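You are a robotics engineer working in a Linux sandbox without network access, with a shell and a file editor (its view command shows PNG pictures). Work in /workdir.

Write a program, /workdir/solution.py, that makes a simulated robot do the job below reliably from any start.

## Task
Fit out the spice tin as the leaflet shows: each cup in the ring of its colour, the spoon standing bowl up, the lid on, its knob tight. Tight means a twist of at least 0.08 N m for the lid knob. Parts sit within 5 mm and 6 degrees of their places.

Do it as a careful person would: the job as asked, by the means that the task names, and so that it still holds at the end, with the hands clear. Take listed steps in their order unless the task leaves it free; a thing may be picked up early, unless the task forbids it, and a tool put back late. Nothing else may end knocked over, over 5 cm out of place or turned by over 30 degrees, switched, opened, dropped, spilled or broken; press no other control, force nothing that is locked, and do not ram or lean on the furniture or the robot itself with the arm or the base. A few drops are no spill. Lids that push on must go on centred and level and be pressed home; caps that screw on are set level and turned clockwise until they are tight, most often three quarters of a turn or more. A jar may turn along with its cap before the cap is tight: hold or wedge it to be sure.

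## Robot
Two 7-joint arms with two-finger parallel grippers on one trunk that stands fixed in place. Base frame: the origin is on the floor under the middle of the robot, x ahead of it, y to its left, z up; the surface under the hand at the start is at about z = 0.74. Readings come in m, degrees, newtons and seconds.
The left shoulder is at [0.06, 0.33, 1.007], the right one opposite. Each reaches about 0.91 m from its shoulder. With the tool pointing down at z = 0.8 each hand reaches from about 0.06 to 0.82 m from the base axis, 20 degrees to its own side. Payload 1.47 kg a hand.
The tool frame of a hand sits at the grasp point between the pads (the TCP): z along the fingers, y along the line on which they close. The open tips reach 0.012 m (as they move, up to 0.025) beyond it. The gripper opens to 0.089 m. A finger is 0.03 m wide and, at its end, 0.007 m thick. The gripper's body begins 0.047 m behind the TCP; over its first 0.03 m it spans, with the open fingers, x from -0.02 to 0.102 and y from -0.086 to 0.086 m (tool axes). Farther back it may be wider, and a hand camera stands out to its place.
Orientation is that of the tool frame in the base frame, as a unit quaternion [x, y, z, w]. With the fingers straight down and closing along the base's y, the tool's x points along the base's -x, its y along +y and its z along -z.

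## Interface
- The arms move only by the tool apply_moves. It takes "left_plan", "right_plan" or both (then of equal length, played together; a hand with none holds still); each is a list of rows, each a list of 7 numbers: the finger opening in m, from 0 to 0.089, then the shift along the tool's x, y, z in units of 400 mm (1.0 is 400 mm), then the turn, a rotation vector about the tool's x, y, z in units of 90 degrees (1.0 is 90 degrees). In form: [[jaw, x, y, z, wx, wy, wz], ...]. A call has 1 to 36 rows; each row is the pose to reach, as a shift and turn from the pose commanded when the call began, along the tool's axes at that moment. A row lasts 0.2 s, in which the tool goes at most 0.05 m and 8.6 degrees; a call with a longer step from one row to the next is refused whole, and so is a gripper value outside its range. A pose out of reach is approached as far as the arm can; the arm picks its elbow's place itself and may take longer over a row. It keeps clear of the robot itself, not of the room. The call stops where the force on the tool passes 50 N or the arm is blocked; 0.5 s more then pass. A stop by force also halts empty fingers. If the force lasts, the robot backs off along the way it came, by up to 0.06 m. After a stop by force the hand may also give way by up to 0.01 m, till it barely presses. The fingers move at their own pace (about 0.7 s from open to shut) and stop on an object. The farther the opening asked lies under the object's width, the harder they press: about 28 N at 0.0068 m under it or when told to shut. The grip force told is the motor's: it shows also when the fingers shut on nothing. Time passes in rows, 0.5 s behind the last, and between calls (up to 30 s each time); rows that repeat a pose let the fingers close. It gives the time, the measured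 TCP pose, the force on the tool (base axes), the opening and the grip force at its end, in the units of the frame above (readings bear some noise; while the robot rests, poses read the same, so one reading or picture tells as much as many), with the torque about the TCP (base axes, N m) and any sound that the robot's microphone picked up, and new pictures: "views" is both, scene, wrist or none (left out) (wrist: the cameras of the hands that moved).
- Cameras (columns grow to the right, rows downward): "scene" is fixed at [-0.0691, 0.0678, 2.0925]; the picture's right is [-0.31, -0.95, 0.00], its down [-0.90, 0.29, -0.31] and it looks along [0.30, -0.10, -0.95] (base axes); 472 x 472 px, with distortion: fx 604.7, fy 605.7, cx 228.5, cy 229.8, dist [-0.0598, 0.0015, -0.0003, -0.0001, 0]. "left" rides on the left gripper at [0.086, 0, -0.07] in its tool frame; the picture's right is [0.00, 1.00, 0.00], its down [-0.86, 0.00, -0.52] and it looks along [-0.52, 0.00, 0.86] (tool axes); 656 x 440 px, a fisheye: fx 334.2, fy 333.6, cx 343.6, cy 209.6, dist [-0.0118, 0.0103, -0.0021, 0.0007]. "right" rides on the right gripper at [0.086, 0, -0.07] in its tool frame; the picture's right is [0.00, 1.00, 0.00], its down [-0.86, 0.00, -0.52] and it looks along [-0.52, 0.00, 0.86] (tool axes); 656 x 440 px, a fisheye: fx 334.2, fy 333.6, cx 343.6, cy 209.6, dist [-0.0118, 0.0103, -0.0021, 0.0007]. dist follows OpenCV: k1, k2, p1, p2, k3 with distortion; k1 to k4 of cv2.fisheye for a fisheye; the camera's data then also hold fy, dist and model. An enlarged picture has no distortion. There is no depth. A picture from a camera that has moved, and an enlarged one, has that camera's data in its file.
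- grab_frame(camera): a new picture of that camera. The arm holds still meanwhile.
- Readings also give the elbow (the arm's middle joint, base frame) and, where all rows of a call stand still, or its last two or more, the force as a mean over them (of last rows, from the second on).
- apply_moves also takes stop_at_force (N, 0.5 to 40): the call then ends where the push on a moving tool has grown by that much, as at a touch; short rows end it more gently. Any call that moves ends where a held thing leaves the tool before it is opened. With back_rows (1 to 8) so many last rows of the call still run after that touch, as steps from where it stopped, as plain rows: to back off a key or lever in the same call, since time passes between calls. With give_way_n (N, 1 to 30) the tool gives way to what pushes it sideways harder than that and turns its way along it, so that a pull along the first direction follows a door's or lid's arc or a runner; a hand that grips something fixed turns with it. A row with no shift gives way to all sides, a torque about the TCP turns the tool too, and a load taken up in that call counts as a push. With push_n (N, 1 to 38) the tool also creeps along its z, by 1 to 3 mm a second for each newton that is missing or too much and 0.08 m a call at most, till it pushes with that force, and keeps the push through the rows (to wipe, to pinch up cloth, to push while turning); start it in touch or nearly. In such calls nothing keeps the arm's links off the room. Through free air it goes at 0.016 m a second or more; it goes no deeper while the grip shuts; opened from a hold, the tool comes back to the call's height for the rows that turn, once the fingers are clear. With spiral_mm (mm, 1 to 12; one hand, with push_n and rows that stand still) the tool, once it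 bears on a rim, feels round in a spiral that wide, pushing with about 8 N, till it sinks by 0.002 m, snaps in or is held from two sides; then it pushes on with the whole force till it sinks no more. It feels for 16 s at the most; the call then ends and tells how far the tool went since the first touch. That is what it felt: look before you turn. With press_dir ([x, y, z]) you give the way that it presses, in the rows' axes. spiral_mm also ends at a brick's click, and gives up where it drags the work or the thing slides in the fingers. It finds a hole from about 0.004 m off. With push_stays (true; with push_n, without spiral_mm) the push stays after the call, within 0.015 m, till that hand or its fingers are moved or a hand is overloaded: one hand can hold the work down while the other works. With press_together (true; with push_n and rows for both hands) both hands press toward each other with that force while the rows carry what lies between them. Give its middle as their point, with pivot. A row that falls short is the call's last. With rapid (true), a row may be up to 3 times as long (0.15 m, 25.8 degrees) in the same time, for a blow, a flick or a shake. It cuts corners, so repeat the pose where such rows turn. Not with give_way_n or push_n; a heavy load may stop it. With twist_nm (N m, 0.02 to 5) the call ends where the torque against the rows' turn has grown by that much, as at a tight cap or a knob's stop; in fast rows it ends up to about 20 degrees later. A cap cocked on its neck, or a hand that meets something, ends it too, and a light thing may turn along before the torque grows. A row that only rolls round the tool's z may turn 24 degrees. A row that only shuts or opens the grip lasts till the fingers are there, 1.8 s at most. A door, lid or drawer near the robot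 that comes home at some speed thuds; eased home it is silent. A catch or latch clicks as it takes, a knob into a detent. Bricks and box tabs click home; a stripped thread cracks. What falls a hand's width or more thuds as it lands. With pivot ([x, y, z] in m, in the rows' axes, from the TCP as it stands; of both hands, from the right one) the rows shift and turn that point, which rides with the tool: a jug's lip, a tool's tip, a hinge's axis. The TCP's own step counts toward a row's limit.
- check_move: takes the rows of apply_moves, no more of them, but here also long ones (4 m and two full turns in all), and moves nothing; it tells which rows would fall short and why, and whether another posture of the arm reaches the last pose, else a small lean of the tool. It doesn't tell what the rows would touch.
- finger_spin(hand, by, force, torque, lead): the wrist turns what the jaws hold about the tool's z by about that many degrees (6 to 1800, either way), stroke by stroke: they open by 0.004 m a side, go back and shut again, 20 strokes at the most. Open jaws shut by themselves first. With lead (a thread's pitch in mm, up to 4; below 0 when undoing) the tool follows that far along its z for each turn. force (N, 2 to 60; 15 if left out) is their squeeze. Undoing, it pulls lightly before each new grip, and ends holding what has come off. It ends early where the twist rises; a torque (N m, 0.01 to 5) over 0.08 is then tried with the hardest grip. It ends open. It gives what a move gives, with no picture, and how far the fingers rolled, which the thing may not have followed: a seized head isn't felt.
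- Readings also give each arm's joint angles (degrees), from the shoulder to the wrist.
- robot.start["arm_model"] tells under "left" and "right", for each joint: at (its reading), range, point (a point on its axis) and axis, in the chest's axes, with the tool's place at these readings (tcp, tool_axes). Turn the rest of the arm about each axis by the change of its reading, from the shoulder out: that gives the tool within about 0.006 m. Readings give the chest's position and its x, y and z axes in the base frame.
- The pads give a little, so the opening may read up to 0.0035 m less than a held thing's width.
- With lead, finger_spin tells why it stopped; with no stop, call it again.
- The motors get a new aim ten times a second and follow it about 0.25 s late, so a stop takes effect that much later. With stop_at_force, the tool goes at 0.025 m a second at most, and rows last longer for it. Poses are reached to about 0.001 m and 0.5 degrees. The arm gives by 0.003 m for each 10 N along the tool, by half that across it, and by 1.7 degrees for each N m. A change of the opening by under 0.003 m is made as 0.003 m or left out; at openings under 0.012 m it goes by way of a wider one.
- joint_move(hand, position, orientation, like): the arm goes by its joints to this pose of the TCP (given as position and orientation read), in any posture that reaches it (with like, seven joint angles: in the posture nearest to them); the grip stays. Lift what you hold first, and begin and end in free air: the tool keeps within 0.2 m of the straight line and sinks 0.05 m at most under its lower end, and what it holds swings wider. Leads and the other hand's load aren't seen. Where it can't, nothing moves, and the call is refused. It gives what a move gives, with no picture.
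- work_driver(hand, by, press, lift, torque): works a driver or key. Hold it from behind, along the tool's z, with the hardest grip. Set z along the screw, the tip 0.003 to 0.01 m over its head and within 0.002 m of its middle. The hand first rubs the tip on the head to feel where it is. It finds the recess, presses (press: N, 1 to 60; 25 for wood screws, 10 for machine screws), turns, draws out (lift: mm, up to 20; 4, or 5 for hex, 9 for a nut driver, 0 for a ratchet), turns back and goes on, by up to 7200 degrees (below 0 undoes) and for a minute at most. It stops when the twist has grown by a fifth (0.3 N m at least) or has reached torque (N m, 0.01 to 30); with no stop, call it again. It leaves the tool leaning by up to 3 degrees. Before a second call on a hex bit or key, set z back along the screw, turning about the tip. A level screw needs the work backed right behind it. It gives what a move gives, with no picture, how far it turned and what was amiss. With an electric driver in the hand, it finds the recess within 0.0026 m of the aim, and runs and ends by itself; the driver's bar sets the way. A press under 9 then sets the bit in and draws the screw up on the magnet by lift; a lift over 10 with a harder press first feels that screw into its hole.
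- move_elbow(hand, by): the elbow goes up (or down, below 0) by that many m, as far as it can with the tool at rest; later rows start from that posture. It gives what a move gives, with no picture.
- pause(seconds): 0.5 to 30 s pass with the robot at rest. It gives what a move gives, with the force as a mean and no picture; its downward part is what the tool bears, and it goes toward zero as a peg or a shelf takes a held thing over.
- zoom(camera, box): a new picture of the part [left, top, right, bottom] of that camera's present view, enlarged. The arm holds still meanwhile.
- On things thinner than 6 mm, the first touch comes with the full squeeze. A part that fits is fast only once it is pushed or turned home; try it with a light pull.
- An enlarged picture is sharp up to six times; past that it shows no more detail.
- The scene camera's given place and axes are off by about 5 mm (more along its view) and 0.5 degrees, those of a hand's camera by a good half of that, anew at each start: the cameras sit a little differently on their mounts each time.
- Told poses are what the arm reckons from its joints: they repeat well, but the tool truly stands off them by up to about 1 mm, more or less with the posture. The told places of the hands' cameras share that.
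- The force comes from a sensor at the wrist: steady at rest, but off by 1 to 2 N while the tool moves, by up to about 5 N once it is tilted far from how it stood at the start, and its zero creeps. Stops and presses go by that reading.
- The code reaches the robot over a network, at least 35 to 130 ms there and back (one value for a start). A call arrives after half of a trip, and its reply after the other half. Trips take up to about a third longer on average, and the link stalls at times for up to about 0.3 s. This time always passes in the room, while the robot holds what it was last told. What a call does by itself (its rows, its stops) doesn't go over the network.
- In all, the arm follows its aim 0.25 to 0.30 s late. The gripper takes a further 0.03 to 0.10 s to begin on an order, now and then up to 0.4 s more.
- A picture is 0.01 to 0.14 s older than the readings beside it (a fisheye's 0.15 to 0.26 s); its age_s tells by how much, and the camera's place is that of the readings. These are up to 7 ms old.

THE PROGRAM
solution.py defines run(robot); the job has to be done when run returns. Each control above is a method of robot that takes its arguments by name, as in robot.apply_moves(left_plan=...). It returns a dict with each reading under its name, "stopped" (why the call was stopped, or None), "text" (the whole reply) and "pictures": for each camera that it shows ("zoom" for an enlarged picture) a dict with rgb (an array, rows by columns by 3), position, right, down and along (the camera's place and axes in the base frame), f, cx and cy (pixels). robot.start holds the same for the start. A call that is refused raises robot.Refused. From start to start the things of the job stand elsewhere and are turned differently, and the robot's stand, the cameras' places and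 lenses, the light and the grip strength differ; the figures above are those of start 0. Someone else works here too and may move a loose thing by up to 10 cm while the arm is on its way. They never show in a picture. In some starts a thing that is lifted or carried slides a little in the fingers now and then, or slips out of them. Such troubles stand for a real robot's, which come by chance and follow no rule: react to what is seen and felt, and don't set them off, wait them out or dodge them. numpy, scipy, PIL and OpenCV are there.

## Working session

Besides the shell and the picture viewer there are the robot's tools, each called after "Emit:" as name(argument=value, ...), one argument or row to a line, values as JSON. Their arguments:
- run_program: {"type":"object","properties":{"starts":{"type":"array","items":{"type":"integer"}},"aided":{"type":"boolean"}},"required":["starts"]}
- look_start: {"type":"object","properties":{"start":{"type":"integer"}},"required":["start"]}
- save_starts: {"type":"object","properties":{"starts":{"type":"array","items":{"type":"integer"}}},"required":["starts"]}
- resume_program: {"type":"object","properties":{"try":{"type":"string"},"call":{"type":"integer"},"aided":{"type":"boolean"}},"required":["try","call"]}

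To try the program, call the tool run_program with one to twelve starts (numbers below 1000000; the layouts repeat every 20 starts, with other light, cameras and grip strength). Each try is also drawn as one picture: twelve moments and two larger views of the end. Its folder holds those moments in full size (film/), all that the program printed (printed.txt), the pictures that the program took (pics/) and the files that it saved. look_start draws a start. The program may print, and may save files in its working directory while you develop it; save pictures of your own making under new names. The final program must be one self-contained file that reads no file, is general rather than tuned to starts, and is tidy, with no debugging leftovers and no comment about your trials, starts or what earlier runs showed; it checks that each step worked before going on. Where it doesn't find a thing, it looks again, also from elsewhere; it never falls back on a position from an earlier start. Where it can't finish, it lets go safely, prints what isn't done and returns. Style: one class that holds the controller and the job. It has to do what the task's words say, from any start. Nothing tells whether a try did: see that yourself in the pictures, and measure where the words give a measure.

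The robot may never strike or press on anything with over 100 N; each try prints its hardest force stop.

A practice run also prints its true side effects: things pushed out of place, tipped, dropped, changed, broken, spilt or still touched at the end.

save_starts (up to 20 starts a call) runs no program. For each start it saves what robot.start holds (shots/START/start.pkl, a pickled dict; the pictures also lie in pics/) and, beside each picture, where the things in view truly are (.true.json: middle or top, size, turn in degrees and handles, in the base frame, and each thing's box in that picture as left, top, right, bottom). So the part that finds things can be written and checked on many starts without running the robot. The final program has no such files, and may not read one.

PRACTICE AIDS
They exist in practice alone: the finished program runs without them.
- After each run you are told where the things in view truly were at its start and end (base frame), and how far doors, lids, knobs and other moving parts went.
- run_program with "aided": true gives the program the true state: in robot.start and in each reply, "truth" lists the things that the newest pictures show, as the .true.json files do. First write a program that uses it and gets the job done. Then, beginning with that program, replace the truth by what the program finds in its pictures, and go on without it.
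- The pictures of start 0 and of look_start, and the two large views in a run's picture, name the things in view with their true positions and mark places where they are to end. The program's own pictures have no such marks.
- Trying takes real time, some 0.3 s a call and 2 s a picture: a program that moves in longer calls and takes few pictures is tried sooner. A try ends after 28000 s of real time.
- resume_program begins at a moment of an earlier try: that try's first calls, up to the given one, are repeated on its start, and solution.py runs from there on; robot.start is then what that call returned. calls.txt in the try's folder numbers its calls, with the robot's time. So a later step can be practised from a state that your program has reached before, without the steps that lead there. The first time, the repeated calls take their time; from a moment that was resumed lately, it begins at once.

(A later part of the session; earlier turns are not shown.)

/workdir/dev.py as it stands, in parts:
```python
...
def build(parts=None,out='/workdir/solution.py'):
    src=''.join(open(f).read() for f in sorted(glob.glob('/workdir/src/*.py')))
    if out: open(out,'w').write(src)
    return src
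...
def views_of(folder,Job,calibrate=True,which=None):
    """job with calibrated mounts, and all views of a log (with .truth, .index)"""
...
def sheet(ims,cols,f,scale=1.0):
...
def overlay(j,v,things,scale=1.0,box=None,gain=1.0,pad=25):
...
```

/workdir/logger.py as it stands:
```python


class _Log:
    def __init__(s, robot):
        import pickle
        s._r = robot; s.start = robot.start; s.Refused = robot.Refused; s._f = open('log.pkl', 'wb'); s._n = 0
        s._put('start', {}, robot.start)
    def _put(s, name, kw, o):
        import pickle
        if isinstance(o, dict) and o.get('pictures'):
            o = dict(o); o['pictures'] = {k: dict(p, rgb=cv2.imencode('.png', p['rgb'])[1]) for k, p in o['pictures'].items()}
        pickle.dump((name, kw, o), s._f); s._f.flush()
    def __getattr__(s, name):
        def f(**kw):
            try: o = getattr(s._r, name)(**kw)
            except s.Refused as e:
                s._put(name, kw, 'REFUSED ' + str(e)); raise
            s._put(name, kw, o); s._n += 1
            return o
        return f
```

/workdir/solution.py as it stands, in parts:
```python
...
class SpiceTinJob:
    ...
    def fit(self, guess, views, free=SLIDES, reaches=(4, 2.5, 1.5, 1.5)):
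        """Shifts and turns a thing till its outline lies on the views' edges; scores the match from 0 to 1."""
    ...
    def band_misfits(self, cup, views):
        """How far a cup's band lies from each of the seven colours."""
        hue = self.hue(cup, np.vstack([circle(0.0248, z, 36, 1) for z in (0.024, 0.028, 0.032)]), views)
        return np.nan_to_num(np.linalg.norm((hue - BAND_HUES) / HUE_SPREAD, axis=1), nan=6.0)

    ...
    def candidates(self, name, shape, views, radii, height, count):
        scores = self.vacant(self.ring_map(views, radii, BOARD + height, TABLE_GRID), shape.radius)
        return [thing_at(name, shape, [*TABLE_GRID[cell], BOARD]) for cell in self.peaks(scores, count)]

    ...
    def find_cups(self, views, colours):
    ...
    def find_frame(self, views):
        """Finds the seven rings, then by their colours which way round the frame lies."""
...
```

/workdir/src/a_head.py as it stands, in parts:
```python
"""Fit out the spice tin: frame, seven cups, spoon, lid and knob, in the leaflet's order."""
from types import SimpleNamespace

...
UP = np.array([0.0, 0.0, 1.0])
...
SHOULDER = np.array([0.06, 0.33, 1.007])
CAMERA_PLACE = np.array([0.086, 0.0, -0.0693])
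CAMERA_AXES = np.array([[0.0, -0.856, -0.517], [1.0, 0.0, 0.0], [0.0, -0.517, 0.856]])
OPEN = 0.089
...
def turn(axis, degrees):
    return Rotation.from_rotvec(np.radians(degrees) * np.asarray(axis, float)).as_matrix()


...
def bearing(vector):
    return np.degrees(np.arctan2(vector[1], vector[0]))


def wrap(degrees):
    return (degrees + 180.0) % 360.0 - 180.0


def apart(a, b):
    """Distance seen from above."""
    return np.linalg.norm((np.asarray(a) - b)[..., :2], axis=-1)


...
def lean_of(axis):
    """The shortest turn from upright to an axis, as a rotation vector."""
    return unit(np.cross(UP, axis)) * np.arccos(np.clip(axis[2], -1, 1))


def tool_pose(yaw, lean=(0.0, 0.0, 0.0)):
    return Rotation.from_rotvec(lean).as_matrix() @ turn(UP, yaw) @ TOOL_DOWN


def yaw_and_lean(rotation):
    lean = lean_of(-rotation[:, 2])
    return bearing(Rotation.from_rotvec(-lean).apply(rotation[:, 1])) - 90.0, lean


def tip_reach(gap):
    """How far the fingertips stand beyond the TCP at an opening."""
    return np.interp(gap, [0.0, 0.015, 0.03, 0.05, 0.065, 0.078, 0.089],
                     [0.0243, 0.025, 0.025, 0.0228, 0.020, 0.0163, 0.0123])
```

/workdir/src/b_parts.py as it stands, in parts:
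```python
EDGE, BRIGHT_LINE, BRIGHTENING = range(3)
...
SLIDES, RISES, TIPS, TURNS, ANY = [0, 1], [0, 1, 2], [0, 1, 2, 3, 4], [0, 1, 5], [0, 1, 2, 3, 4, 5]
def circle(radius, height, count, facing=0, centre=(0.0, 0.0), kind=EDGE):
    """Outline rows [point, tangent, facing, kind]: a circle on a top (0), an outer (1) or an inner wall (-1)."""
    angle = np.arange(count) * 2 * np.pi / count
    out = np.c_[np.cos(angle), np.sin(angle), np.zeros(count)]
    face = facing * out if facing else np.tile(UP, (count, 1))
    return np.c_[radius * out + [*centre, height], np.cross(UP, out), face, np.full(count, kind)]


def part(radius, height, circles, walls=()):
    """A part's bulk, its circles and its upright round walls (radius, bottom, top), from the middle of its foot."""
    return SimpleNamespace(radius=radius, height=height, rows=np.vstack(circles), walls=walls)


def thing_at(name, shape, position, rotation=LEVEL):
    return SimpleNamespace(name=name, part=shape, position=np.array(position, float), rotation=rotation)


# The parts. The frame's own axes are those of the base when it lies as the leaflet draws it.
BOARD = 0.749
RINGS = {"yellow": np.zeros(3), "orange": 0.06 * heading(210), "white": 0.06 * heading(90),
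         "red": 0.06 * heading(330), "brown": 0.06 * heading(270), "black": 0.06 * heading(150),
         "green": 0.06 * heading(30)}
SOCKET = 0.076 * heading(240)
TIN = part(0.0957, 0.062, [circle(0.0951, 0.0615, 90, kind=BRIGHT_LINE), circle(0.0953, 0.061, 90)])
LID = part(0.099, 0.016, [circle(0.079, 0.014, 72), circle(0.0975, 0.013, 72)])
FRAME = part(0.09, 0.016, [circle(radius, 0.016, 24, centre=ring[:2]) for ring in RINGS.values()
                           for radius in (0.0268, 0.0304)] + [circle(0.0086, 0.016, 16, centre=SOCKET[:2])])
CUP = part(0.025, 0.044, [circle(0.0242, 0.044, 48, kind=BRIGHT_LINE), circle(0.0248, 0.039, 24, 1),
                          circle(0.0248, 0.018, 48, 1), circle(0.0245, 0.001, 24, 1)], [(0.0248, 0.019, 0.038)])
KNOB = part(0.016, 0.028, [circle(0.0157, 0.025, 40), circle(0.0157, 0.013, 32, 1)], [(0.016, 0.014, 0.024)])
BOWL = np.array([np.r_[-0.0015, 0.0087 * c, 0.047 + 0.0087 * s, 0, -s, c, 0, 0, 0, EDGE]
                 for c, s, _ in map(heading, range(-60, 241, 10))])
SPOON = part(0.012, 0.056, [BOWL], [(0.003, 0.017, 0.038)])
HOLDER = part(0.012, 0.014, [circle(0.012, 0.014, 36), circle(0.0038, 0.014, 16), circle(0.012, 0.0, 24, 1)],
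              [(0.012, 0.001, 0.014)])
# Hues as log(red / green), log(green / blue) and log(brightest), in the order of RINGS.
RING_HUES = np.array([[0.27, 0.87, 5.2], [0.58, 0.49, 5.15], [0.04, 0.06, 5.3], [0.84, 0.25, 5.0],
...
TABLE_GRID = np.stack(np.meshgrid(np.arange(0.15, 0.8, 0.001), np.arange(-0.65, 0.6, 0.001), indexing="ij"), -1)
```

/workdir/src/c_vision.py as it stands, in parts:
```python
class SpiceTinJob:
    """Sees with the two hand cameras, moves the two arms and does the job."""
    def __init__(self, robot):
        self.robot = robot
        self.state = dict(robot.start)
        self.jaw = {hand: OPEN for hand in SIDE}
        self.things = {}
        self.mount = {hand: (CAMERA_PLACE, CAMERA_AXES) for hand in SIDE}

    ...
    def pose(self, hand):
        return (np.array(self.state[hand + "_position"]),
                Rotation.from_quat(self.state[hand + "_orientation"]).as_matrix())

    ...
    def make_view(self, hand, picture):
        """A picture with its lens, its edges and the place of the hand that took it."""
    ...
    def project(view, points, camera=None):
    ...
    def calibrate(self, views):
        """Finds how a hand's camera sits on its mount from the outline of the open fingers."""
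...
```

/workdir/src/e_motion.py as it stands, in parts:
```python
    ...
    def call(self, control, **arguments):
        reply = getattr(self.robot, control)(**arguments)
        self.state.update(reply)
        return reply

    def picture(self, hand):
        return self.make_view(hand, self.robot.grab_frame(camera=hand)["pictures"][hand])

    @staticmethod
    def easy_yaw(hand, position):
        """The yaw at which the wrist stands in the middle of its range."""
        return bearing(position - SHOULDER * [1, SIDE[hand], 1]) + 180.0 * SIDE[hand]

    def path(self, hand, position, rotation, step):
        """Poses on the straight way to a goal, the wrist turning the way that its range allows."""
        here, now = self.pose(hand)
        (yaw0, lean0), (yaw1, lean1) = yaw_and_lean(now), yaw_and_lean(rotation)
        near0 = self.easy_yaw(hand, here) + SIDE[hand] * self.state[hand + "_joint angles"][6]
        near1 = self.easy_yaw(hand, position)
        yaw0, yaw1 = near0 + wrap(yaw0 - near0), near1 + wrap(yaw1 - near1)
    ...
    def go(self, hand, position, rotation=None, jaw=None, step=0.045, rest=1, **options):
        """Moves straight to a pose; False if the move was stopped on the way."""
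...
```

```bash
cd /workdir
python3 - <<'E'
s=open('/workdir/src/b_parts.py').read()
s=s.replace('''def part(radius, height, circles, walls=()):
    """A part's bulk, its circles and its upright round walls (radius, bottom, top), from the middle of its foot."""
    return SimpleNamespace(radius=radius, height=height, rows=np.vstack(circles), walls=walls)
''','''def part(radius, height, circles, walls=(), sure=0.4):
    """A part's bulk, circles and upright round walls (radius, bottom, top), and the match that proves it seen."""
    return SimpleNamespace(radius=radius, height=height, rows=np.vstack(circles), walls=walls, sure=sure)


def grip(tips, opening, width, squeeze):
    """How high over its foot a part is pinched, and the finger openings before, as read and as asked."""
    return SimpleNamespace(tips=tips, opening=opening, width=width, squeeze=squeeze)
''')
s=s.replace("# Hues as",'''GRIPS = {"frame": grip(0.0055, 0.088, 0.076, 0.066), "spoon": grip(0.041, 0.025, 0.004, 0.0),
         "lid": grip(0.017, 0.025, 0.0056, 0.0), "knob": grip(0.016, 0.05, 0.032, 0.02),
         **{colour: grip(0.03, 0.07, 0.0495, 0.04) for colour in RINGS}}
# Heights over the board at which the parts' feet end.
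IN_TIN, LID_SEAT, KNOB_START, KNOB_SEAT = 0.003, 0.05, 0.07, 0.066
# Hues as''')
s=s.replace("SPOON = part(0.012, 0.056, [BOWL], [(0.003, 0.017, 0.038)])","SPOON = part(0.012, 0.056, [BOWL], [(0.003, 0.017, 0.038)], 0.15)")
s=s.replace("[(0.012, 0.001, 0.014)])","[(0.012, 0.001, 0.014)], 0.25)\nSOCKET_TOP = part(0.0086, 0.016, [circle(0.0086, 0.016, 32), circle(0.005, 0.016, 24)], sure=0.3)")
s=s.replace("[(0.016, 0.014, 0.024)])","[(0.016, 0.014, 0.024)], 0.25)")
s=s.replace("circle(0.0953, 0.061, 90)])","circle(0.0953, 0.061, 90)], sure=0.3)")
s=s.replace("centre=SOCKET[:2])])","centre=SOCKET[:2])], sure=0.3)")
s=s.rstrip('\n')+'''


class Trouble(Exception):
    """A step has gone wrong and has to be begun anew."""


'''
open('/workdir/src/b_parts.py','w').write(s)
s=open('/workdir/src/c_vision.py').read()
s=s.replace("        self.things = {}\n","        self.things, self.placed, self.held = {}, [], None\n        self.calibrated = set()\n")
open('/workdir/src/c_vision.py','w').write(s)
s=open('/workdir/src/e_motion.py').read()
s=s.replace('''        self.state.update(reply)
        return reply

    def picture(self, hand):
        return self.make_view(hand, self.robot.grab_frame(camera=hand)["pictures"][hand])
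''','''        self.state.update(reply)
        if self.held:
            position, rotation = self.pose(self.held.hand)
            thing = self.things[self.held.name]
            thing.position, thing.rotation = position + rotation @ self.held.offset, rotation @ self.held.rotation
        return reply

    def picture(self, hand, around=None, radius=0.03):
        """A new view from a hand, enlarged round a point if one is given."""
        if around is None:
            return self.make_view(hand, self.robot.grab_frame(camera=hand)["pictures"][hand])
        whole = self.make_view(hand, self.robot.start["pictures"][hand])
        half = max(55.0, whole.focal[0] * radius / np.linalg.norm(around - whole.position))
        middle = self.project(whole, around).clip(half, np.array(whole.rgb.shape[1::-1]) - half - 1)
        box = [int(edge) for edge in (*(middle - half), *(middle + half))]
        return self.make_view(hand, self.robot.zoom(camera=hand, box=box)["pictures"]["zoom"])
''')
s+='''
    def reach(self, hand, position, rotation=None, jaw=None, slack=0.002, **options):
        """Moves straight to a pose and makes sure that the hand is there."""
        rotation = self.pose(hand)[1] if rotation is None else rotation
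        for _ in range(2):
            if not self.go(hand, position, rotation, jaw, **options):
                raise Trouble(f"the {hand} arm was stopped: {self.state['stopped']}")
            here, now = self.pose(hand)
            if np.linalg.norm(here - position) < slack and angle_between(now, rotation) < 1.0 + 300 * slack:
                return
        if np.linalg.norm(here - position) > 2 * slack or angle_between(now, rotation) > 3.0 + 300 * slack:
            raise Trouble(f"the {hand} arm fell short")

    def cruise(self, hand):
        """The height at which the hand and what it holds pass over everything on the board."""
        if not self.held or self.held.hand != hand:
            return BOARD + 0.11
        return BOARD + (0.092 if "lid" in self.placed else 0.075) + self.held.offset[2]

    def rise(self, hand, height, step=0.03):
        here = self.pose(hand)[0]
        if here[2] < height - 0.004:
            self.reach(hand, [*here[:2], height], slack=0.01, step=step, rest=0)

    def travel(self, hand, position, rotation, jaw=None, slack=0.002):
        """Goes to a pose over the tops of all things, with the other hand out of the way."""
        self.park("left" if hand == "right" else "right")
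        step = 0.035 if self.held else 0.045
        if apart(self.pose(hand)[0], position) > 0.015 or angle_between(self.pose(hand)[1], rotation) > 10:
            self.rise(hand, self.cruise(hand))
            if position[2] < self.cruise(hand) - 0.004:
                self.reach(hand, [*position[:2], self.cruise(hand)], rotation, jaw, 0.01, step=step, rest=0)
        self.reach(hand, position, rotation, jaw, slack, step=step, rest=2)

    def park(self, hand):
        place = PARKING * [1, SIDE[hand], 1]
        if np.linalg.norm(self.pose(hand)[0] - place) > 0.05:
            self.rise(hand, self.cruise(hand))
            self.reach(hand, place, tool_pose(self.easy_yaw(hand, place) - 100 * SIDE[hand]), OPEN, 0.02, rest=0)

    def fingers(self, hand, jaw):
        self.jaw[hand] = float(min(jaw, OPEN))
        self.call("apply_moves", **{hand + "_plan": [[self.jaw[hand]] + [0.0] * 6] * 3})

    def roll(self, hand, degrees, count, rest=0, **options):
        """Turns the tool about its own axis, clockwise as seen from above; False if that was stopped."""
        rows = [[self.jaw[hand], 0.0, 0.0, 0.0, 0.0, 0.0, degrees * k / count / 90] for k in range(1, count + 1)]
        return not self.call("apply_moves", **{hand + "_plan": rows + rows[-1:] * rest}, **options)["stopped"]
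'''
open('/workdir/src/e_motion.py','w').write(s)
s=open('/workdir/src/a_head.py').read()
s=s.replace('''def tool_pose(''','''def angle_between(a, b):
    return np.degrees(Rotation.from_matrix(a.T @ b).magnitude())


def tilt_of(rotation):
    return np.degrees(np.arccos(min(abs(rotation[2, 2]), 1.0)))


def tool_pose(''',1)
s=s.replace('''CAMERA_PLACE =''','''PARKING = np.array([0.3, 0.52, 1.04])
SURVEY = np.array([[0.46, 0.3, 1.04], [0.46, 0.04, 1.04], [0.33, -0.06, 1.04], [0.33, 0.13, 1.04], [0.33, 0.3, 1.04]])
CAMERA_PLACE =''',1)
s=s.replace("from types import","from functools import partial\nfrom types import")
open('/workdir/src/a_head.py','w').write(s)
E
cat > src/f_hands.py <<'E'

    # ------------------------------------------------------------------ taking and putting

    def strain(self, hand, position, rotation):
        """What a pose costs in stretch, wrist turn and nearness to the robot or the leaflet."""
        stretch = apart(position, SHOULDER[:2] * [1, SIDE[hand]])
        wrist = abs(wrap(yaw_and_lean(rotation)[0] - self.easy_yaw(hand, position)))
        camera = position + rotation @ [0.102, 0.0, -0.06]
        return (15 * max(0.0, stretch - 0.55) + 200 * max(0.0, stretch - 0.7) + max(0.0, wrist - 110) / 20
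                + max(0.0, wrist - 140) + 30 * max(0.0, camera[0] - self.things["tin"].position[0] - 0.1)
                + 20 * max(0.0, 0.19 - camera[0]))

    def crowding(self, name, position, rotation, gap):
        """What it costs that the gripper in this pose comes near to other things."""
        tip, half = tip_reach(gap), gap / 2
        points = [(x, side * (half + y), tip + z) for side in (-1, 1)
                  for wide, y, z in ((0.015, 0.007, 0.0), (0.008, 0.014, -0.008), (0.016, 0.016, -0.036),
                                     (0.018, 0.045, -0.052)) for x in (-wide, 0.0, wide)]
        points += [(x, y, -0.047) for x in (-0.02, 0.04, 0.1) for y in np.linspace(-0.086, 0.086, 7)]
        points = position + np.array(points) @ rotation.T
        room = min(np.maximum(apart(points, thing.position) - thing.part.radius,
                              2 * (points[:, 2] - thing.position[2] - thing.part.height)).min()
                   for thing in self.things.values() if thing.name != name)
        return 150 * max(0.0, 0.018 - room) + 2000 * max(0.0, 0.002 - room)

    def grip_place(self, thing, rotation, aside=0.0):
        """The TCP's place for a grip, with the thing that far along the tool's x from the pads' middle."""
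        hold = GRIPS[thing.name]
        return thing.position + hold.tips * thing.rotation[:, 2] - rotation @ [aside, 0.0, tip_reach(hold.width)]

    def choose(self, options):
        """The cheapest of the options (with cost, hand, position, rotation) that its arm can get to."""
        failed = []
        options = sorted(options, key=lambda option: option.cost)
        for option in options:
            if len(failed) > 14 or option.cost > options[0].cost + 25:
                break
            if any(option.hand == other.hand and angle_between(option.rotation, other.rotation) < 45
                   and option.rotation[:, 2] @ other.rotation[:, 2] > 0.995 for other in failed):
                continue
            self.park("left" if option.hand == "right" else "right")
            way = self.path(option.hand, option.position - 0.06 * option.rotation[:, 2], option.rotation, 0.045)
            rows = self.rows(option.hand, way[2::3] + [way[-1], (option.position, option.rotation)])
            if "fall short" not in self.robot.check_move(**{option.hand + "_plan": rows})["text"]:
                return option
            failed.append(option)
        return options[0]

    def option(self, hand, thing, rotation, cost=0.0, aside=0.0, **more):
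        position = self.grip_place(thing, rotation, aside)
        cost += self.strain(hand, position, rotation)
        cost += self.crowding(thing.name, position, rotation, GRIPS[thing.name].opening)
        return SimpleNamespace(cost=cost, hand=hand, position=position, rotation=rotation, aside=aside, **more)

    def take(self, name, way, look):
        """Grips a thing and lifts it, looking at it from above and again between the open fingers."""
        hand, hold = way.hand, GRIPS[name]
        back = -way.rotation[:, 2]
        above = way.position + back * (self.cruise(hand) - way.position[2]) / back[2]
        self.travel(hand, above, way.rotation, hold.opening, 0.004)
        for _ in range(3):
            before = self.things[name]
            thing = self.things[name] = look(hand)
            rotation = way.rotation
            if thing.part is FRAME:
                rotation = thing.rotation @ way.frame.T @ rotation
            place = self.grip_place(thing, rotation, way.aside)
            if apart(place, self.pose(hand)[0]) < 0.0015 and abs(place[2] - self.pose(hand)[0][2]) < 0.003:
                break
            clear = place + back * (thing.part.height - hold.tips + 0.012)
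            self.reach(hand, clear, rotation, step=0.02, rest=0)
            if not self.go(hand, place, rotation, step=0.005, rest=2, stop_at_force=4):
                raise Trouble("the fingers met something")
        else:
            raise Trouble("it doesn't stay in its place")
        self.fingers(hand, hold.squeeze)
        if abs(self.gap(hand) - hold.width) > (0.004 if hold.squeeze else 0.0025):
            raise Trouble(f"the fingers shut to {self.gap(hand)} m")
        position, rotation = self.pose(hand)
        offset = (thing.position - position) @ rotation
        offset[1] -= (thing.position + hold.tips * thing.rotation[:, 2] - position) @ rotation[:, 1]
        self.held = SimpleNamespace(name=name, hand=hand, offset=offset, rotation=rotation.T @ thing.rotation,
                                    gap=self.gap(hand))
        self.reach(hand, position + 0.025 * UP, slack=0.004, step=0.008, rest=0)
        self.check_grip()

    def check_grip(self):
        if self.gap(self.held.hand) < self.held.gap - 0.002:
            raise Trouble("it has slipped out of the fingers")

    def note_in_hand(self, thing):
        position, rotation = self.pose(self.held.hand)
        self.held.offset, self.held.rotation = (thing.position - position) @ rotation, rotation.T @ thing.rotation
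        self.things[thing.name] = thing

    def tool_for(self, foot, yaw):
        """The tool's pose, at about this yaw, that holds the thing in hand upright with its foot at a place."""
        rotation = tool_pose(yaw)
        rotation = Rotation.from_rotvec(-lean_of(rotation @ self.held.rotation[:, 2])).as_matrix() @ rotation
        return foot - rotation @ self.held.offset, rotation

    def lower(self, foot, yaw, clear, force=3.0):
        """Lowers the thing in hand onto a place till it touches; tells how far over that place it stopped."""
        hand = self.held.hand
        position, rotation = self.tool_for(foot, yaw)
        self.reach(hand, position + clear * UP, rotation, slack=0.001, step=0.015)
        self.go(hand, position - 0.004 * UP, rotation, step=0.004, stop_at_force=force)
        self.check_grip()
        return self.pose(hand)[0][2] - position[2]

    def release(self, opening):
        hand, self.held = self.held.hand, None
        self.fingers(hand, opening)
        self.rise(hand, self.pose(hand)[0][2] + 0.025, step=0.01)

    def free_spot(self, name, near):
        """A bare place on the board, between the things that stand on it, where both arms get to."""
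        others = [thing for thing in self.things.values() if thing.name != name]
        tin = self.things["tin"].position
        spots = np.dstack([TABLE_GRID[::5, ::5], np.full(TABLE_GRID[::5, ::5].shape[:2], BOARD)]).reshape(-1, 3)
        spots = spots[(abs(spots - self.board_middle)[:, :2] < BOARD_HALF - 0.045).all(1)]
        room = np.min([apart(spots, thing.position) - thing.part.radius for thing in others], axis=0)
        stretch = np.max([apart(spots, SHOULDER[:2] * [1, side]) for side in (-1, 1)], axis=0)
        cost = 20 * np.maximum(0.07 - room, 0) + 4 * np.maximum(stretch - 0.62, 0) + 0.3 * apart(spots, near)
        return spots[(cost + 2 * np.maximum(0.33 - spots[:, 0], 0) + np.maximum(spots[:, 0] - tin[0], 0)).argmin()]

    def set_down(self):
        """Stands the thing in hand upright on a bare place of the board."""
        name, hand = self.held.name, self.held.hand
        foot = self.free_spot(name, self.things[name].position)
        poses = [(yaw, *self.tool_for(foot, yaw)) for yaw in range(0, 360, 15)]
        way = self.choose([SimpleNamespace(
            hand=hand, yaw=yaw, position=position, rotation=rotation,
            cost=self.strain(hand, position, rotation) + self.strain(hand, position - 0.25 * rotation[:, 2], rotation)
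            + self.crowding(name, position, rotation, GRIPS[name].opening)) for yaw, position, rotation in poses])
        self.travel(hand, way.position + 0.06 * UP, way.rotation, slack=0.004)
        self.lower(foot, way.yaw, 0.015)
        self.release(GRIPS[name].opening)
E
cat > src/g_job.py <<'E'

    # ------------------------------------------------------------------ the job

    def survey(self):
        """Looks over the whole table with both hands and finds all that is still to be used."""
        views = []
        for hand in SIDE:
            here = self.pose(hand)[0]
            self.rise(hand, self.cruise(hand))
            if not self.calibrated:
                self.reach(hand, [min(here[0], 0.45), here[1], max(here[2], PARKING[2])], slack=0.02, rest=0)
        for hand in SIDE:
            own = []
            for place in SURVEY * [1, SIDE[hand], 1]:
                self.travel(hand, place, tool_pose(90 * SIDE[hand]), OPEN, 0.02)
                own.append(self.picture(hand))
            if hand not in self.calibrated and self.calibrate(own) > 0.6:
                self.calibrated.add(hand)
            views += own
        self.take_stock(views)

    def take_stock(self, views):
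        known, self.things = self.things, {}

        def best(name, shape, radii, height, count):
            fits = [self.fit(guess, views) for guess in self.candidates(name, shape, views, radii, height, count)]
            thing = max(fits, key=lambda fit: fit.score, default=None)
            if thing and thing.score > shape.sure:
                self.things[name] = thing

        if "lid" in self.placed:
            self.things = {name: known[name] for name in ["tin", *self.placed]}
        else:
            best("tin", TIN, [0.0953], 0.061, 3)
            best("lid", LID, [0.079, 0.0975], 0.0135, 3)
        if "tin" in self.things and "lid" not in self.placed:
            shift = self.things["tin"].position - known.get("tin", self.things["tin"]).position
            for name in self.placed:
                self.things[name] = known[name]
                known[name].position = known[name].position + shift
        if "frame" not in self.placed:
            frame = self.find_frame(views)
            if frame.score > FRAME.sure:
                self.things["frame"] = frame
        self.find_cups(views, [colour for colour in RINGS if colour not in self.placed])
        best("knob", KNOB, [0.0157], 0.025, 6)
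        best("holder", HOLDER, [0.012, 0.004], 0.014, 15)
        if "holder" in self.things and "spoon" not in self.placed:
            self.things["spoon"] = thing_at("spoon", SPOON, self.things["holder"].position)
        if not known and "tin" in self.things:
            self.board_middle = self.things["tin"].position - [0.05, 0, 0]

    def need(self, *names):
        for name in names:
            if name not in self.things:
                raise Trouble(f"{name} is not found")
        return self.things[names[0]]

    def confirm(self, thing, views, free=SLIDES, reaches=(6, 4, 2.5, 1.5, 1.5)):
        """Fits a thing where it is believed to be."""
        found = self.fit(thing, views, free, reaches)
        self.debug(found, thing)
        if found.score < thing.part.sure or found.seen < 0.12:
            raise Trouble(f"{thing.name} is not where it was")
        return found

    def debug(self, found, thing):
        print("   fit", found.name, f"{self.state['clock']:.0f}s", ((found.position - thing.position) * 1000).round(1),
              f"tilt {tilt_of(found.rotation):.1f} score {found.score:.2f} seen {found.seen:.2f}")

    def follow_frame(self, view):
        """Measures the frame in the tin anew, with the cups that stand in it."""
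        cups = [colour for colour in RINGS if colour in self.placed]
        frame = self.things["frame"]
        rims = [circle(0.0242, CUP.height, 32, centre=RINGS[colour][:2], kind=BRIGHT_LINE) for colour in cups]
        filled = part(FRAME.radius, FRAME.height, [FRAME.rows, *rims], sure=FRAME.sure)
        found = self.confirm(thing_at("frame", filled, frame.position, frame.rotation), [view], TURNS)
        frame.position, frame.rotation = found.position, found.rotation
        for colour in cups:
            self.things[colour].position = frame.position + frame.rotation @ RINGS[colour]
        return frame

    def put_frame(self):
        frame, tin = self.need("frame", "tin"), self.things["tin"]
        goal = thing_at("frame", FRAME, tin.position + IN_TIN * UP)
        way = self.choose([self.option(hand, frame, frame.rotation @ tool_pose(yaw), yaw=yaw, frame=frame.rotation,
                                       cost=self.strain(hand, goal.position, tool_pose(yaw)))
                           for hand in SIDE for yaw in range(0, 360, 60)])
        hand = way.hand
        self.take("frame", way, lambda _: self.confirm(self.things["frame"], [self.picture(hand)], TURNS))
        self.rise(hand, self.cruise(hand))
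        self.travel(hand, [*tin.position[:2], self.cruise(hand)], tool_pose(way.yaw), slack=0.003)
        self.check_grip()
        view = self.picture(hand)
        self.note_in_hand(self.confirm(self.things["frame"], [view], ANY))
        tin = self.things["tin"] = self.confirm(tin, [view])
        yaw = yaw_and_lean(self.pose(hand)[1])[0] - bearing(self.things["frame"].rotation[:, 0])
        short = self.lower(tin.position + IN_TIN * UP, yaw, TIN.height + 0.004)
        print("   frame short", short)
        if short > 0.003:
            raise Trouble("it doesn't go down into the tin")
        self.release(0.085)
        self.rise(hand, BOARD + 0.13)
        self.things["frame"].position[2] = BOARD + IN_TIN
        self.things["frame"].rotation = turn(UP, bearing(self.things["frame"].rotation[:, 0]))
        self.reach(hand, self.pose(hand)[0], slack=0.01)
        self.follow_frame(self.picture(hand))

    def look_at_cup(self, colour, hand):
        view = self.picture(hand)
        cup = self.things[colour]
        if tilt_of(cup.rotation) < 7 and abs(cup.position[2] - BOARD) < 0.004:
            rim = cup.position + CUP.height * cup.rotation[:, 2]
            cup = self.confirm(thing_at(colour, CUP, [*rim[:2], BOARD]), [view])
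        else:
            cup = self.confirm(cup, [view], TIPS)
        misfits = self.band_misfits(cup, [view])
        print("   hue", colour, misfits.round(1))
        if misfits[list(RINGS).index(colour)] > misfits.min() + 3:
            raise Trouble("another cup stands in its place")
        return cup

    def ways_to_cup(self, colour):
        """The grips on a cup, each with the yaw at which the fingers then fit between the ring's neighbours."""
        cup, frame = self.need(colour, "frame"), self.things["frame"]
        outward = frame.rotation @ RINGS[colour]
        ring = frame.position + outward + 0.05 * UP
        ends = ([(bearing(outward), 0.006), (bearing(-outward), -0.006)] if RINGS[colour].any()
                else [(yaw, 0.0) for yaw in range(0, 360, 30)])
        leaning = tilt_of(cup.rotation) > 7
        for hand in SIDE:
            cost, yaw, aside = min((self.strain(hand, ring, tool_pose(yaw)), yaw, aside) for yaw, aside in ends)
            relay = cost > 8
            cost = min(cost, 8) + 0.3 * (np.linalg.norm(self.pose(hand)[0] - PARKING * [1, SIDE[hand], 1]) < 0.05)
            for turned in range(0, 360, 15):
                matched = tool_pose(turned, lean_of(cup.rotation[:, 2]) * leaning)
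                for pitch in (0, -10, 10, -20, 20) if leaning else (0,):
                    rotation = matched @ turn([0, 1, 0], pitch)
                    if pitch == 0 or tilt_of(rotation) < tilt_of(matched) - 0.8 * abs(pitch):
                        extra = 5 * bool(pitch) + abs(wrap(turned - yaw)) / 400
                        yield self.option(hand, cup, rotation, cost + extra, 0.0 if pitch else aside,
                                          yaw=yaw, relay=relay or bool(pitch))

    def put_cup(self, colour):
        for _ in range(3):
            way = self.choose(self.ways_to_cup(colour))
            hand = way.hand
            print("  way", colour, hand, round(way.cost, 1), round(yaw_and_lean(way.rotation)[0]), round(way.yaw), way.relay)
            self.take(colour, way, partial(self.look_at_cup, colour))
            self.rise(hand, self.cruise(hand))
            self.reach(hand, self.pose(hand)[0], slack=0.01)
            self.note_in_hand(self.confirm(self.things[colour], [self.picture(hand)], TIPS))
            if not way.relay and tilt_of(self.held.rotation) < 6:
                break
            self.set_down()
        else:
            raise Trouble("it doesn't sit straight in the fingers")
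        frame = self.things["frame"]
        position, rotation = self.tool_for(frame.position + frame.rotation @ RINGS[colour], way.yaw)
        self.travel(hand, [*position[:2], self.cruise(hand)], rotation, slack=0.003)
        self.check_grip()
        view = self.picture(hand)
        self.note_in_hand(self.confirm(self.things[colour], [view], TIPS))
        frame = self.follow_frame(view)
        print("   held", (self.held.offset * 1000).round(1), np.degrees(self.held.rotation[:2, 2]).round(1))
        ring = frame.position + frame.rotation @ RINGS[colour]
        short = self.lower(ring, way.yaw, CUP.height + 0.006)
        print("   cup short", round(short, 4), self.state[hand + "_ft_force"])
        if short > 0.003:
            raise Trouble("it doesn't go down into its ring")
        self.release(0.055)
        self.reach(hand, [*self.pose(hand)[0][:2], BOARD + 0.13], jaw=GRIPS[colour].opening, slack=0.006, rest=2)
        view = self.picture(hand)
        self.things[colour] = self.confirm(thing_at(colour, CUP, ring), [view])
        if apart(self.things[colour].position, ring) > 0.004:
            raise Trouble("it doesn't stand in its ring")

    def look_down(self, hand, point, yaw, jaw, radius):
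        """An enlarged view of a point from almost straight above it."""
        rotation = tool_pose(yaw)
        self.travel(hand, [*(point - 0.06 * rotation[:, 0])[:2], BOARD + 0.12], rotation, jaw, 0.004)
        return self.picture(hand, point, radius)

    def put_spoon(self):
        spoon, frame = self.need("spoon", "holder"), self.things["frame"]
        socket = frame.position + frame.rotation @ SOCKET
        inward = -frame.rotation @ SOCKET
        way = self.choose([self.option(hand, spoon, tool_pose(yaw), self.strain(hand, socket, tool_pose(yaw)),
                                       -0.008 * np.sign(tool_pose(yaw)[:, 0] @ inward), yaw=yaw)
                           for hand in SIDE for yaw in (-90, 90)])
        hand, yaw = way.hand, way.yaw
        view = self.look_down(hand, socket + FRAME.height * UP, yaw, OPEN, 0.03)
        socket = self.confirm(thing_at("socket", SOCKET_TOP, socket), [view], reaches=(12, 8, 4, 2, 2)).position
        seen_at = self.follow_frame(self.picture(hand))
        socket = (socket - seen_at.position) @ seen_at.rotation

        def look(_):
            holder = self.things["holder"]
            view = self.picture(hand, holder.position + 0.03 * UP)
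            holder = self.things["holder"] = self.confirm(holder, [view], reaches=(12, 8, 4, 2, 2))
            self.confirm(thing_at("spoon", SPOON, holder.position), [view])
            return thing_at("spoon", SPOON, holder.position)

        self.take("spoon", way, look)
        self.rise(hand, self.cruise(hand))
        position, rotation = self.tool_for(frame.position + frame.rotation @ socket, yaw)
        self.travel(hand, [*position[:2], self.cruise(hand)], rotation)
        self.check_grip()
        self.picture(hand, self.things["spoon"].position + 0.02 * UP)
        frame = self.follow_frame(self.picture(hand))
        foot = frame.position + frame.rotation @ socket
        short = self.lower(foot + 0.0085 * UP, yaw, 0.02, 2.0)
        print("   spoon short", short, self.state[hand + "_ft_force"])
        if short > 0.001:
            raise Trouble("it doesn't go down into its socket")
        self.release(0.012)
        view = self.look_down(hand, foot + 0.03 * UP, yaw, OPEN, 0.04)
        self.things["spoon"] = self.confirm(thing_at("spoon", SPOON, foot), [view], reaches=(12, 8, 4, 2, 2))

    def ways_round(self, thing, goal):
        """The grips on a round thing that is to go to a place, each with the best yaw there."""
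        for hand in SIDE:
            cost, yaw = min((self.strain(hand, goal, tool_pose(yaw)), yaw) for yaw in range(0, 360, 15))
            for turned in range(0, 360, 15):
                yield self.option(hand, thing, tool_pose(turned), cost + abs(wrap(turned - yaw)) / 400, yaw=yaw)

    def put_lid(self):
        lid, tin = self.need("lid", "tin"), self.things["tin"]
        way = self.choose(self.ways_round(lid, tin.position))
        hand, yaw = way.hand, way.yaw
        rotation = tool_pose(yaw)
        self.travel(hand, tin.position + 0.02 * rotation[:, 0] + 0.14 * UP, rotation, OPEN, 0.01)
        view = self.picture(hand)
        tin = self.things["tin"] = self.confirm(tin, [view])
        self.follow_frame(view)
        self.take("lid", way, lambda _: self.confirm(self.things["lid"], [self.picture(hand)]))
        self.rise(hand, self.cruise(hand))
        self.travel(hand, [*tin.position[:2], self.cruise(hand)], rotation)
        self.check_grip()
        view = self.picture(hand)
        self.note_in_hand(self.confirm(self.things["lid"], [view], TIPS))
        self.debug(self.fit(tin, [view]), tin)
        self.follow_frame(view)
        seat = tin.position + LID_SEAT * UP
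        short = self.lower(seat, yaw, 0.018)
        print("   lid short", short, self.state[hand + "_ft_force"])
        if short > 0.003:
            raise Trouble("it doesn't go down over the rim")
        self.roll(hand, 0, 6, push_n=15)
        print("   pressed", self.state[hand + "_position"], self.state[hand + "_ft_force"])
        self.release(GRIPS["lid"].opening)
        self.reach(hand, seat + 0.02 * rotation[:, 0] + 0.11 * UP, jaw=OPEN, slack=0.01, rest=2)
        lid = self.confirm(thing_at("lid", LID, seat), [self.picture(hand)], TIPS)
        if tilt_of(lid.rotation) > 2.5 or abs(lid.position[2] - seat[2]) > 0.005:
            raise Trouble("it doesn't sit home on the tin")
        self.things["lid"] = thing_at("lid", LID, [*lid.position[:2], seat[2]])

    def put_knob(self):
        knob, lid = self.need("knob"), self.things["lid"]
        way = self.choose(self.ways_round(knob, lid.position))
        hand = way.hand
        self.take("knob", way, lambda _: self.confirm(
            self.things["knob"], [self.picture(hand, self.things["knob"].position + 0.02 * UP, 0.04)],
            reaches=(12, 8, 5, 3, 3)))
        self.rise(hand, self.cruise(hand))
        yaw = self.easy_yaw(hand, lid.position) + STROKE / 2
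        self.travel(hand, [*lid.position[:2], self.cruise(hand)], tool_pose(yaw))
        self.check_grip()
        view = self.picture(hand)
        lid = self.things["lid"] = self.confirm(lid, [view])
        knob = self.things["knob"]
        self.debug(self.fit(knob, [self.picture(hand, knob.position + 0.01 * UP, 0.04)], RISES), knob)
        short = self.lower(np.r_[lid.position[:2], BOARD + KNOB_START], yaw, 0.013)
        print("   knob short", short, self.state[hand + "_ft_force"])
        if short > 0.003:
            raise Trouble("it doesn't go down over the stud")
        self.screw_on(hand, yaw)
        self.release(GRIPS["knob"].opening)
        self.reach(hand, [*lid.position[:2], BOARD + 0.15], slack=0.01, rest=2)
        knob = thing_at("knob", KNOB, [*lid.position[:2], BOARD + KNOB_SEAT])
        self.things["knob"] = self.confirm(knob, [self.picture(hand)], RISES)

    def screw_on(self, hand, yaw):
        """Turns the knob down its stud, pushing so that the lid can't turn along, then tightens it."""
        start, turned = self.pose(hand)[0], 0.0

        def regrip():
            self.fingers(hand, 0.045)
            back = (yaw - yaw_and_lean(self.pose(hand)[1])[0] + 30) % 360 - 30
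            self.roll(hand, -back, int(abs(back) / 20) + 1)
            self.reach(hand, start - turned / 360 * PITCH * UP, tool_pose(yaw))
            rest = self.state[hand + "_moment"][2]
            self.fingers(hand, GRIPS["knob"].squeeze)
            self.check_grip()
            return rest

        for _ in range(14):
            self.roll(hand, 0, 3, push_n=10)
            free = self.roll(hand, STROKE, STROKE // 10, push_n=10, twist_nm=0.06)
            turned += (yaw - yaw_and_lean(self.pose(hand)[1])[0] + 30) % 360 - 30
            print("   stroke", round(turned), self.state[hand + "_position"], self.state[hand + "_ft_force"], self.state[hand + "_moment"], self.state["stopped"])
            rest = regrip()
            if not free and turned > 1000:
                break
        else:
            raise Trouble("it doesn't get tight")
        self.roll(hand, 0, 4, push_n=14)
        for _ in range(20):
            self.roll(hand, 3, 2, 2, push_n=14)
            twist = self.state[hand + "_moment"][2] - rest
            print("   twist", round(twist, 3), self.state[hand + "_ft_force"])
            if twist > 0.14:
                return
        if twist < 0.1:
            raise Trouble("it doesn't get tight")

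    def let_go(self):
        """Frees both hands: what is still held is stood on the board."""
        if self.held and self.gap(self.held.hand) > self.held.gap - 0.002:
            self.rise(self.held.hand, self.cruise(self.held.hand))
            self.set_down()
        self.held = None
        for hand in SIDE:
            if self.state[hand + "_gripper_force"] > 5:
                self.fingers(hand, self.gap(hand) + 0.008)
            self.rise(hand, self.cruise(hand))

    def run(self):
        steps = {"frame": self.put_frame, **{colour: partial(self.put_cup, colour) for colour in RINGS},
                 "spoon": self.put_spoon, "lid": self.put_lid, "knob": self.put_knob}
        self.survey()
        for name, step in steps.items():
            for _ in range(3):
                try:
                    step()
                    self.placed.append(name)
                    break
                except (Trouble, self.robot.Refused) as trouble:
                    print(f"TROUBLE {name}: {trouble}", self.state["clock"])
                    self.let_go()
                    self.survey()
            else:
                break
        for hand in SIDE:
            self.park(hand)
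        missing = [name for name in steps if name not in self.placed]
        print("Not done: " + ", ".join(missing) if missing else "The spice tin is fitted out.")


def run(robot):
    SpiceTinJob(robot).run()
E
python3 - <<'E'
s=open('/workdir/src/b_parts.py').read()
s=s.replace("BOARD = 0.749\n","BOARD, BOARD_HALF = 0.749, np.array([0.155, 0.36])\n")
s=s.replace("# Hues as","PITCH, STROKE = 0.001, 210\n# Hues as")
open('/workdir/src/b_parts.py','w').write(s)
E
cat > mk.py <<'E'
"""dev build: logging proxy, prints go to dbg.txt, only troubles are printed"""
import sys
from dev import build
src=build(out=None)+open('/workdir/logger.py').read()+'''
import builtins
_dbg = []
def print(*a):
    if not _dbg: _dbg.append(open('dbg.txt', 'w'))
    t = ' '.join(str(x) for x in a); _dbg[0].write(t + '\\n'); _dbg[0].flush()
    if not t.startswith(' '): builtins.print(t[:150])
def run(robot):
    SpiceTinJob(_Log(robot)).run()
'''
open('/workdir/solution.py','w').write(src)
E
python3 mk.py && python3 -c "import solution"
```

```text
(no output)
```

Emit:
run_program(
  starts=[0,104,107],
  aided=true,
)

```text
start 0: the program crashed; ended at 37 s after 24 calls; force stops 0; side effects: none; picture: runs/015_start0/film.png
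truly, at the start (base frame, m): cup frame middle [0.456, 0.18, 0.757], turned -90.0 degrees; turmeric cup middle [0.253, -0.25, 0.771], turned 149.0 degrees; chilli cup middle [0.301, 0.078, 0.771], turned -93.0 degrees; cardamom cup middle [0.285, -0.39, 0.771], turned 126.0 degrees; salt cup middle [0.261, 0.246, 0.771], turned 64.0 degrees; peppercorn cup middle [0.277, -0.045, 0.771], turned -178.0 degrees; masala cup middle [0.282, 0.16, 0.771], turned 97.0 degrees; clove cup middle [0.276, -0.154, 0.771], turned 74.0 degrees; spice spoon middle [0.361, -0.185, 0.777], turned -90.0 degrees; spice tin lid middle [0.449, -0.317, 0.763], turned -176.0 degrees; lid knob middle [0.361, 0.068, 0.763], turned -90.0 degrees; spice tin middle [0.456, -0.06, 0.78], turned -90.0 degrees; spice board middle [0.406, -0.06, 0.751], turned -90.0 degrees; yellow napkin middle [0.576, 0.465, 0.756], its own corners [[0.617, 0.5, 0.741], [0.66, 0.397, 0.75], [0.583, 0.336, 0.741], [0.444, 0.572, 0.741]], 34% lying open; spice tin leaflet middle [0.73, -0.104, 0.873], turned -99.0 degrees
truly, at the end (base frame, m): cup frame middle [0.456, 0.18, 0.757], turned -90.0 degrees; turmeric cup middle [0.253, -0.25, 0.771], turned 149.0 degrees; chilli cup middle [0.301, 0.078, 0.771], turned -93.0 degrees; cardamom cup middle [0.285, -0.39, 0.771], turned 126.0 degrees; salt cup middle [0.261, 0.246, 0.771], turned 64.0 degrees; peppercorn cup middle [0.277, -0.045, 0.771], turned -178.0 degrees; masala cup middle [0.282, 0.16, 0.771], turned 97.0 degrees; clove cup middle [0.276, -0.154, 0.771], turned 74.0 degrees; spice spoon middle [0.361, -0.185, 0.777], turned -90.0 degrees; spice tin lid middle [0.449, -0.317, 0.763], turned -176.0 degrees; lid knob middle [0.361, 0.068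, 0.763], turned -90.0 degrees; spice tin middle [0.456, -0.06, 0.78], turned -90.0 degrees; spice board middle [0.406, -0.06, 0.751], turned -90.0 degrees; yellow napkin middle [0.576, 0.465, 0.756], its own corners [[0.617, 0.5, 0.741], [0.66, 0.397, 0.75], [0.583, 0.336, 0.741], [0.444, 0.572, 0.741]], 34% lying open
Traceback (most recent call last):
  File "solution.py", line 1093, in run
    SpiceTinJob(_Log(robot)).run()
    ~~~~~~~~~~~~~~~~~~~~~~~~~~~~^^
  File "solution.py", line 1048, in run
    step()
    ~~~~^^
  File "solution.py", line 800, in put_frame
    cost=self.strain(hand, goal.position, tool_pose(yaw)))
         ~~~~~~~~~~~^^^^^^^^^^^^^^^^^^^^^^^^^^^^^^^^^^^^^
  File "solution.py", line 581, in strain
    stretch = apart(position, SHOULDER[:2] * [1, SIDE[hand]])
  File "solution.py", line 50, in apart
    return np.linalg.norm((np.asarray(a) - b)[..., :2], axis=-1)
                           ~~~~~~~~~~~~~~^~~
ValueError: operands could not be broadcast together with shapes (3,) (2,)

start 104: the program crashed; ended at 44 s after 25 calls; force stops 0; side effects: none; picture: runs/015_start104/film.png
truly, at the start (base frame, m): cup frame middle [0.456, 0.23, 0.757], turned -90.0 degrees; turmeric cup middle [0.257, -0.191, 0.771], turned -124.0 degrees; chilli cup middle [0.294, 0.078, 0.771], turned -90.0 degrees; cardamom cup middle [0.256, -0.293, 0.771], turned -146.0 degrees; salt cup middle [0.242, 0.327, 0.769], turned -56.0 degrees; peppercorn cup middle [0.294, -0.01, 0.771], turned -90.0 degrees; masala cup middle [0.273, 0.163, 0.771], turned 57.0 degrees; clove cup middle [0.294, -0.098, 0.771], turned -90.0 degrees; spice spoon middle [0.361, -0.135, 0.777], turned -90.0 degrees; spice tin lid middle [0.456, -0.255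, 0.763], turned -90.0 degrees; lid knob middle [0.361, 0.118, 0.763], turned -90.0 degrees; spice tin middle [0.456, -0.01, 0.78], turned -90.0 degrees; spice board middle [0.406, -0.01, 0.751], turned -90.0 degrees; yellow napkin middle [0.576, 0.515, 0.756], its own corners [[0.616, 0.55, 0.741], [0.66, 0.447, 0.75], [0.582, 0.386, 0.741], [0.443, 0.623, 0.741]], 34% lying open; spice tin leaflet middle [0.755, -0.029, 0.873], turned -87.0 degrees
truly, at the end (base frame, m): cup frame middle [0.456, 0.23, 0.757], turned -90.0 degrees; turmeric cup middle [0.257, -0.191, 0.771], turned -124.0 degrees; chilli cup middle [0.294, 0.078, 0.771], turned -90.0 degrees; cardamom cup middle [0.256, -0.293, 0.771], turned -146.0 degrees; salt cup middle [0.242, 0.327, 0.769], turned -56.0 degrees; peppercorn cup middle [0.294, -0.01, 0.771], turned -90.0 degrees; masala cup middle [0.273, 0.163, 0.771], turned 57.0 degrees; clove cup middle [0.294, -0.098, 0.771], turned -90.0 degrees; spice spoon middle [0.361, -0.135, 0.777], turned -90.0 degrees; spice tin lid middle [0.456, -0.255, 0.763], turned -90.0 degrees; lid knob middle [0.361, 0.118, 0.763], turned -90.0 degrees; yellow napkin middle [0.576, 0.515, 0.756], its own corners [[0.616, 0.55, 0.741], [0.66, 0.447, 0.75], [0.582, 0.386, 0.741], [0.443, 0.623, 0.741]], 34% lying open; spice tin middle [0.456, -0.01, 0.78], turned -90.0 degrees; spice board middle [0.406, -0.01, 0.751], turned -90.0 degrees
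Traceback (most recent call last):
  File "solution.py", line 1093, in run
    SpiceTinJob(_Log(robot)).run()
    ~~~~~~~~~~~~~~~~~~~~~~~~~~~~^^
  File "solution.py", line 1048, in run
    step()
    ~~~~^^
  File "solution.py", line 800, in put_frame
    cost=self.strain(hand, goal.position, tool_pose(yaw)))
         ~~~~~~~~~~~^^^^^^^^^^^^^^^^^^^^^^^^^^^^^^^^^^^^^
  File "solution.py", line 581, in strain
    stretch = apart(position, SHOULDER[:2] * [1, SIDE[hand]])
  File "solution.py", line 50, in apart
    return np.linalg.norm((np.asarray(a) - b)[..., :2], axis=-1)
                           ~~~~~~~~~~~~~~^~~
ValueError: operands could not be broadcast together with shapes (3,) (2,)

start 107: the program crashed; ended at 37 s after 24 calls; force stops 0; side effects: none; picture: runs/015_start107/film.png
truly, at the start (base frame, m): cup frame middle [0.578, 0.157, 0.757], turned 87.0 degrees; turmeric cup middle [0.414, -0.329, 0.771], turned 122.0 degrees; chilli cup middle [0.444, -0.022, 0.771], turned -90.0 degrees; cardamom cup middle [0.439, -0.443, 0.771], turned 105.0 degrees; salt cup middle [0.417, 0.191, 0.771], turned 140.0 degrees; peppercorn cup middle [0.409, -0.112, 0.771], turned 162.0 degrees; masala cup middle [0.425, 0.071, 0.771], turned -11.0 degrees; clove cup middle [0.406, -0.208, 0.771], turned -149.0 degrees; spice spoon middle [0.511, -0.235, 0.777], turned -90.0 degrees; spice tin lid middle [0.606, -0.355, 0.763], turned -90.0 degrees; lid knob middle [0.511, 0.018, 0.763], turned -90.0 degrees; spice board middle [0.556, -0.11, 0.751], turned -90.0 degrees; spice tin middle [0.606, -0.11, 0.78], turned -90.0 degrees
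truly, at the end (base frame, m): cup frame middle [0.578, 0.157, 0.757], turned 87.0 degrees; turmeric cup middle [0.414, -0.329, 0.771], turned 122.0 degrees; chilli cup middle [0.444, -0.022, 0.771], turned -90.0 degrees; cardamom cup middle [0.439, -0.443, 0.771], turned 105.0 degrees; salt cup middle [0.417, 0.191, 0.771], turned 140.0 degrees; peppercorn cup middle [0.409, -0.112, 0.771], turned 162.0 degrees; masala cup middle [0.425, 0.071, 0.771], turned -11.0 degrees; clove cup middle [0.406, -0.208, 0.771], turned -149.0 degrees; spice spoon middle [0.511, -0.235, 0.777], turned -90.0 degrees; spice tin lid middle [0.606, -0.355, 0.763], turned -90.0 degrees; lid knob middle [0.511, 0.018, 0.763], turned -90.0 degrees; spice board middle [0.556, -0.11, 0.751], turned -90.0 degrees; spice tin middle [0.606, -0.11, 0.78], turned -90.0 degrees
Traceback (most recent call last):
  File "solution.py", line 1093, in run
    SpiceTinJob(_Log(robot)).run()
    ~~~~~~~~~~~~~~~~~~~~~~~~~~~~^^
  File "solution.py", line 1048, in run
    step()
    ~~~~^^
  File "solution.py", line 800, in put_frame
    cost=self.strain(hand, goal.position, tool_pose(yaw)))
         ~~~~~~~~~~~^^^^^^^^^^^^^^^^^^^^^^^^^^^^^^^^^^^^^
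  File "solution.py", line 581, in strain
    stretch = apart(position, SHOULDER[:2] * [1, SIDE[hand]])
  File "solution.py", line 50, in apart
    return np.linalg.norm((np.asarray(a) - b)[..., :2], axis=-1)
                           ~~~~~~~~~~~~~~^~~
ValueError: operands could not be broadcast together with shapes (3,) (2,)
```

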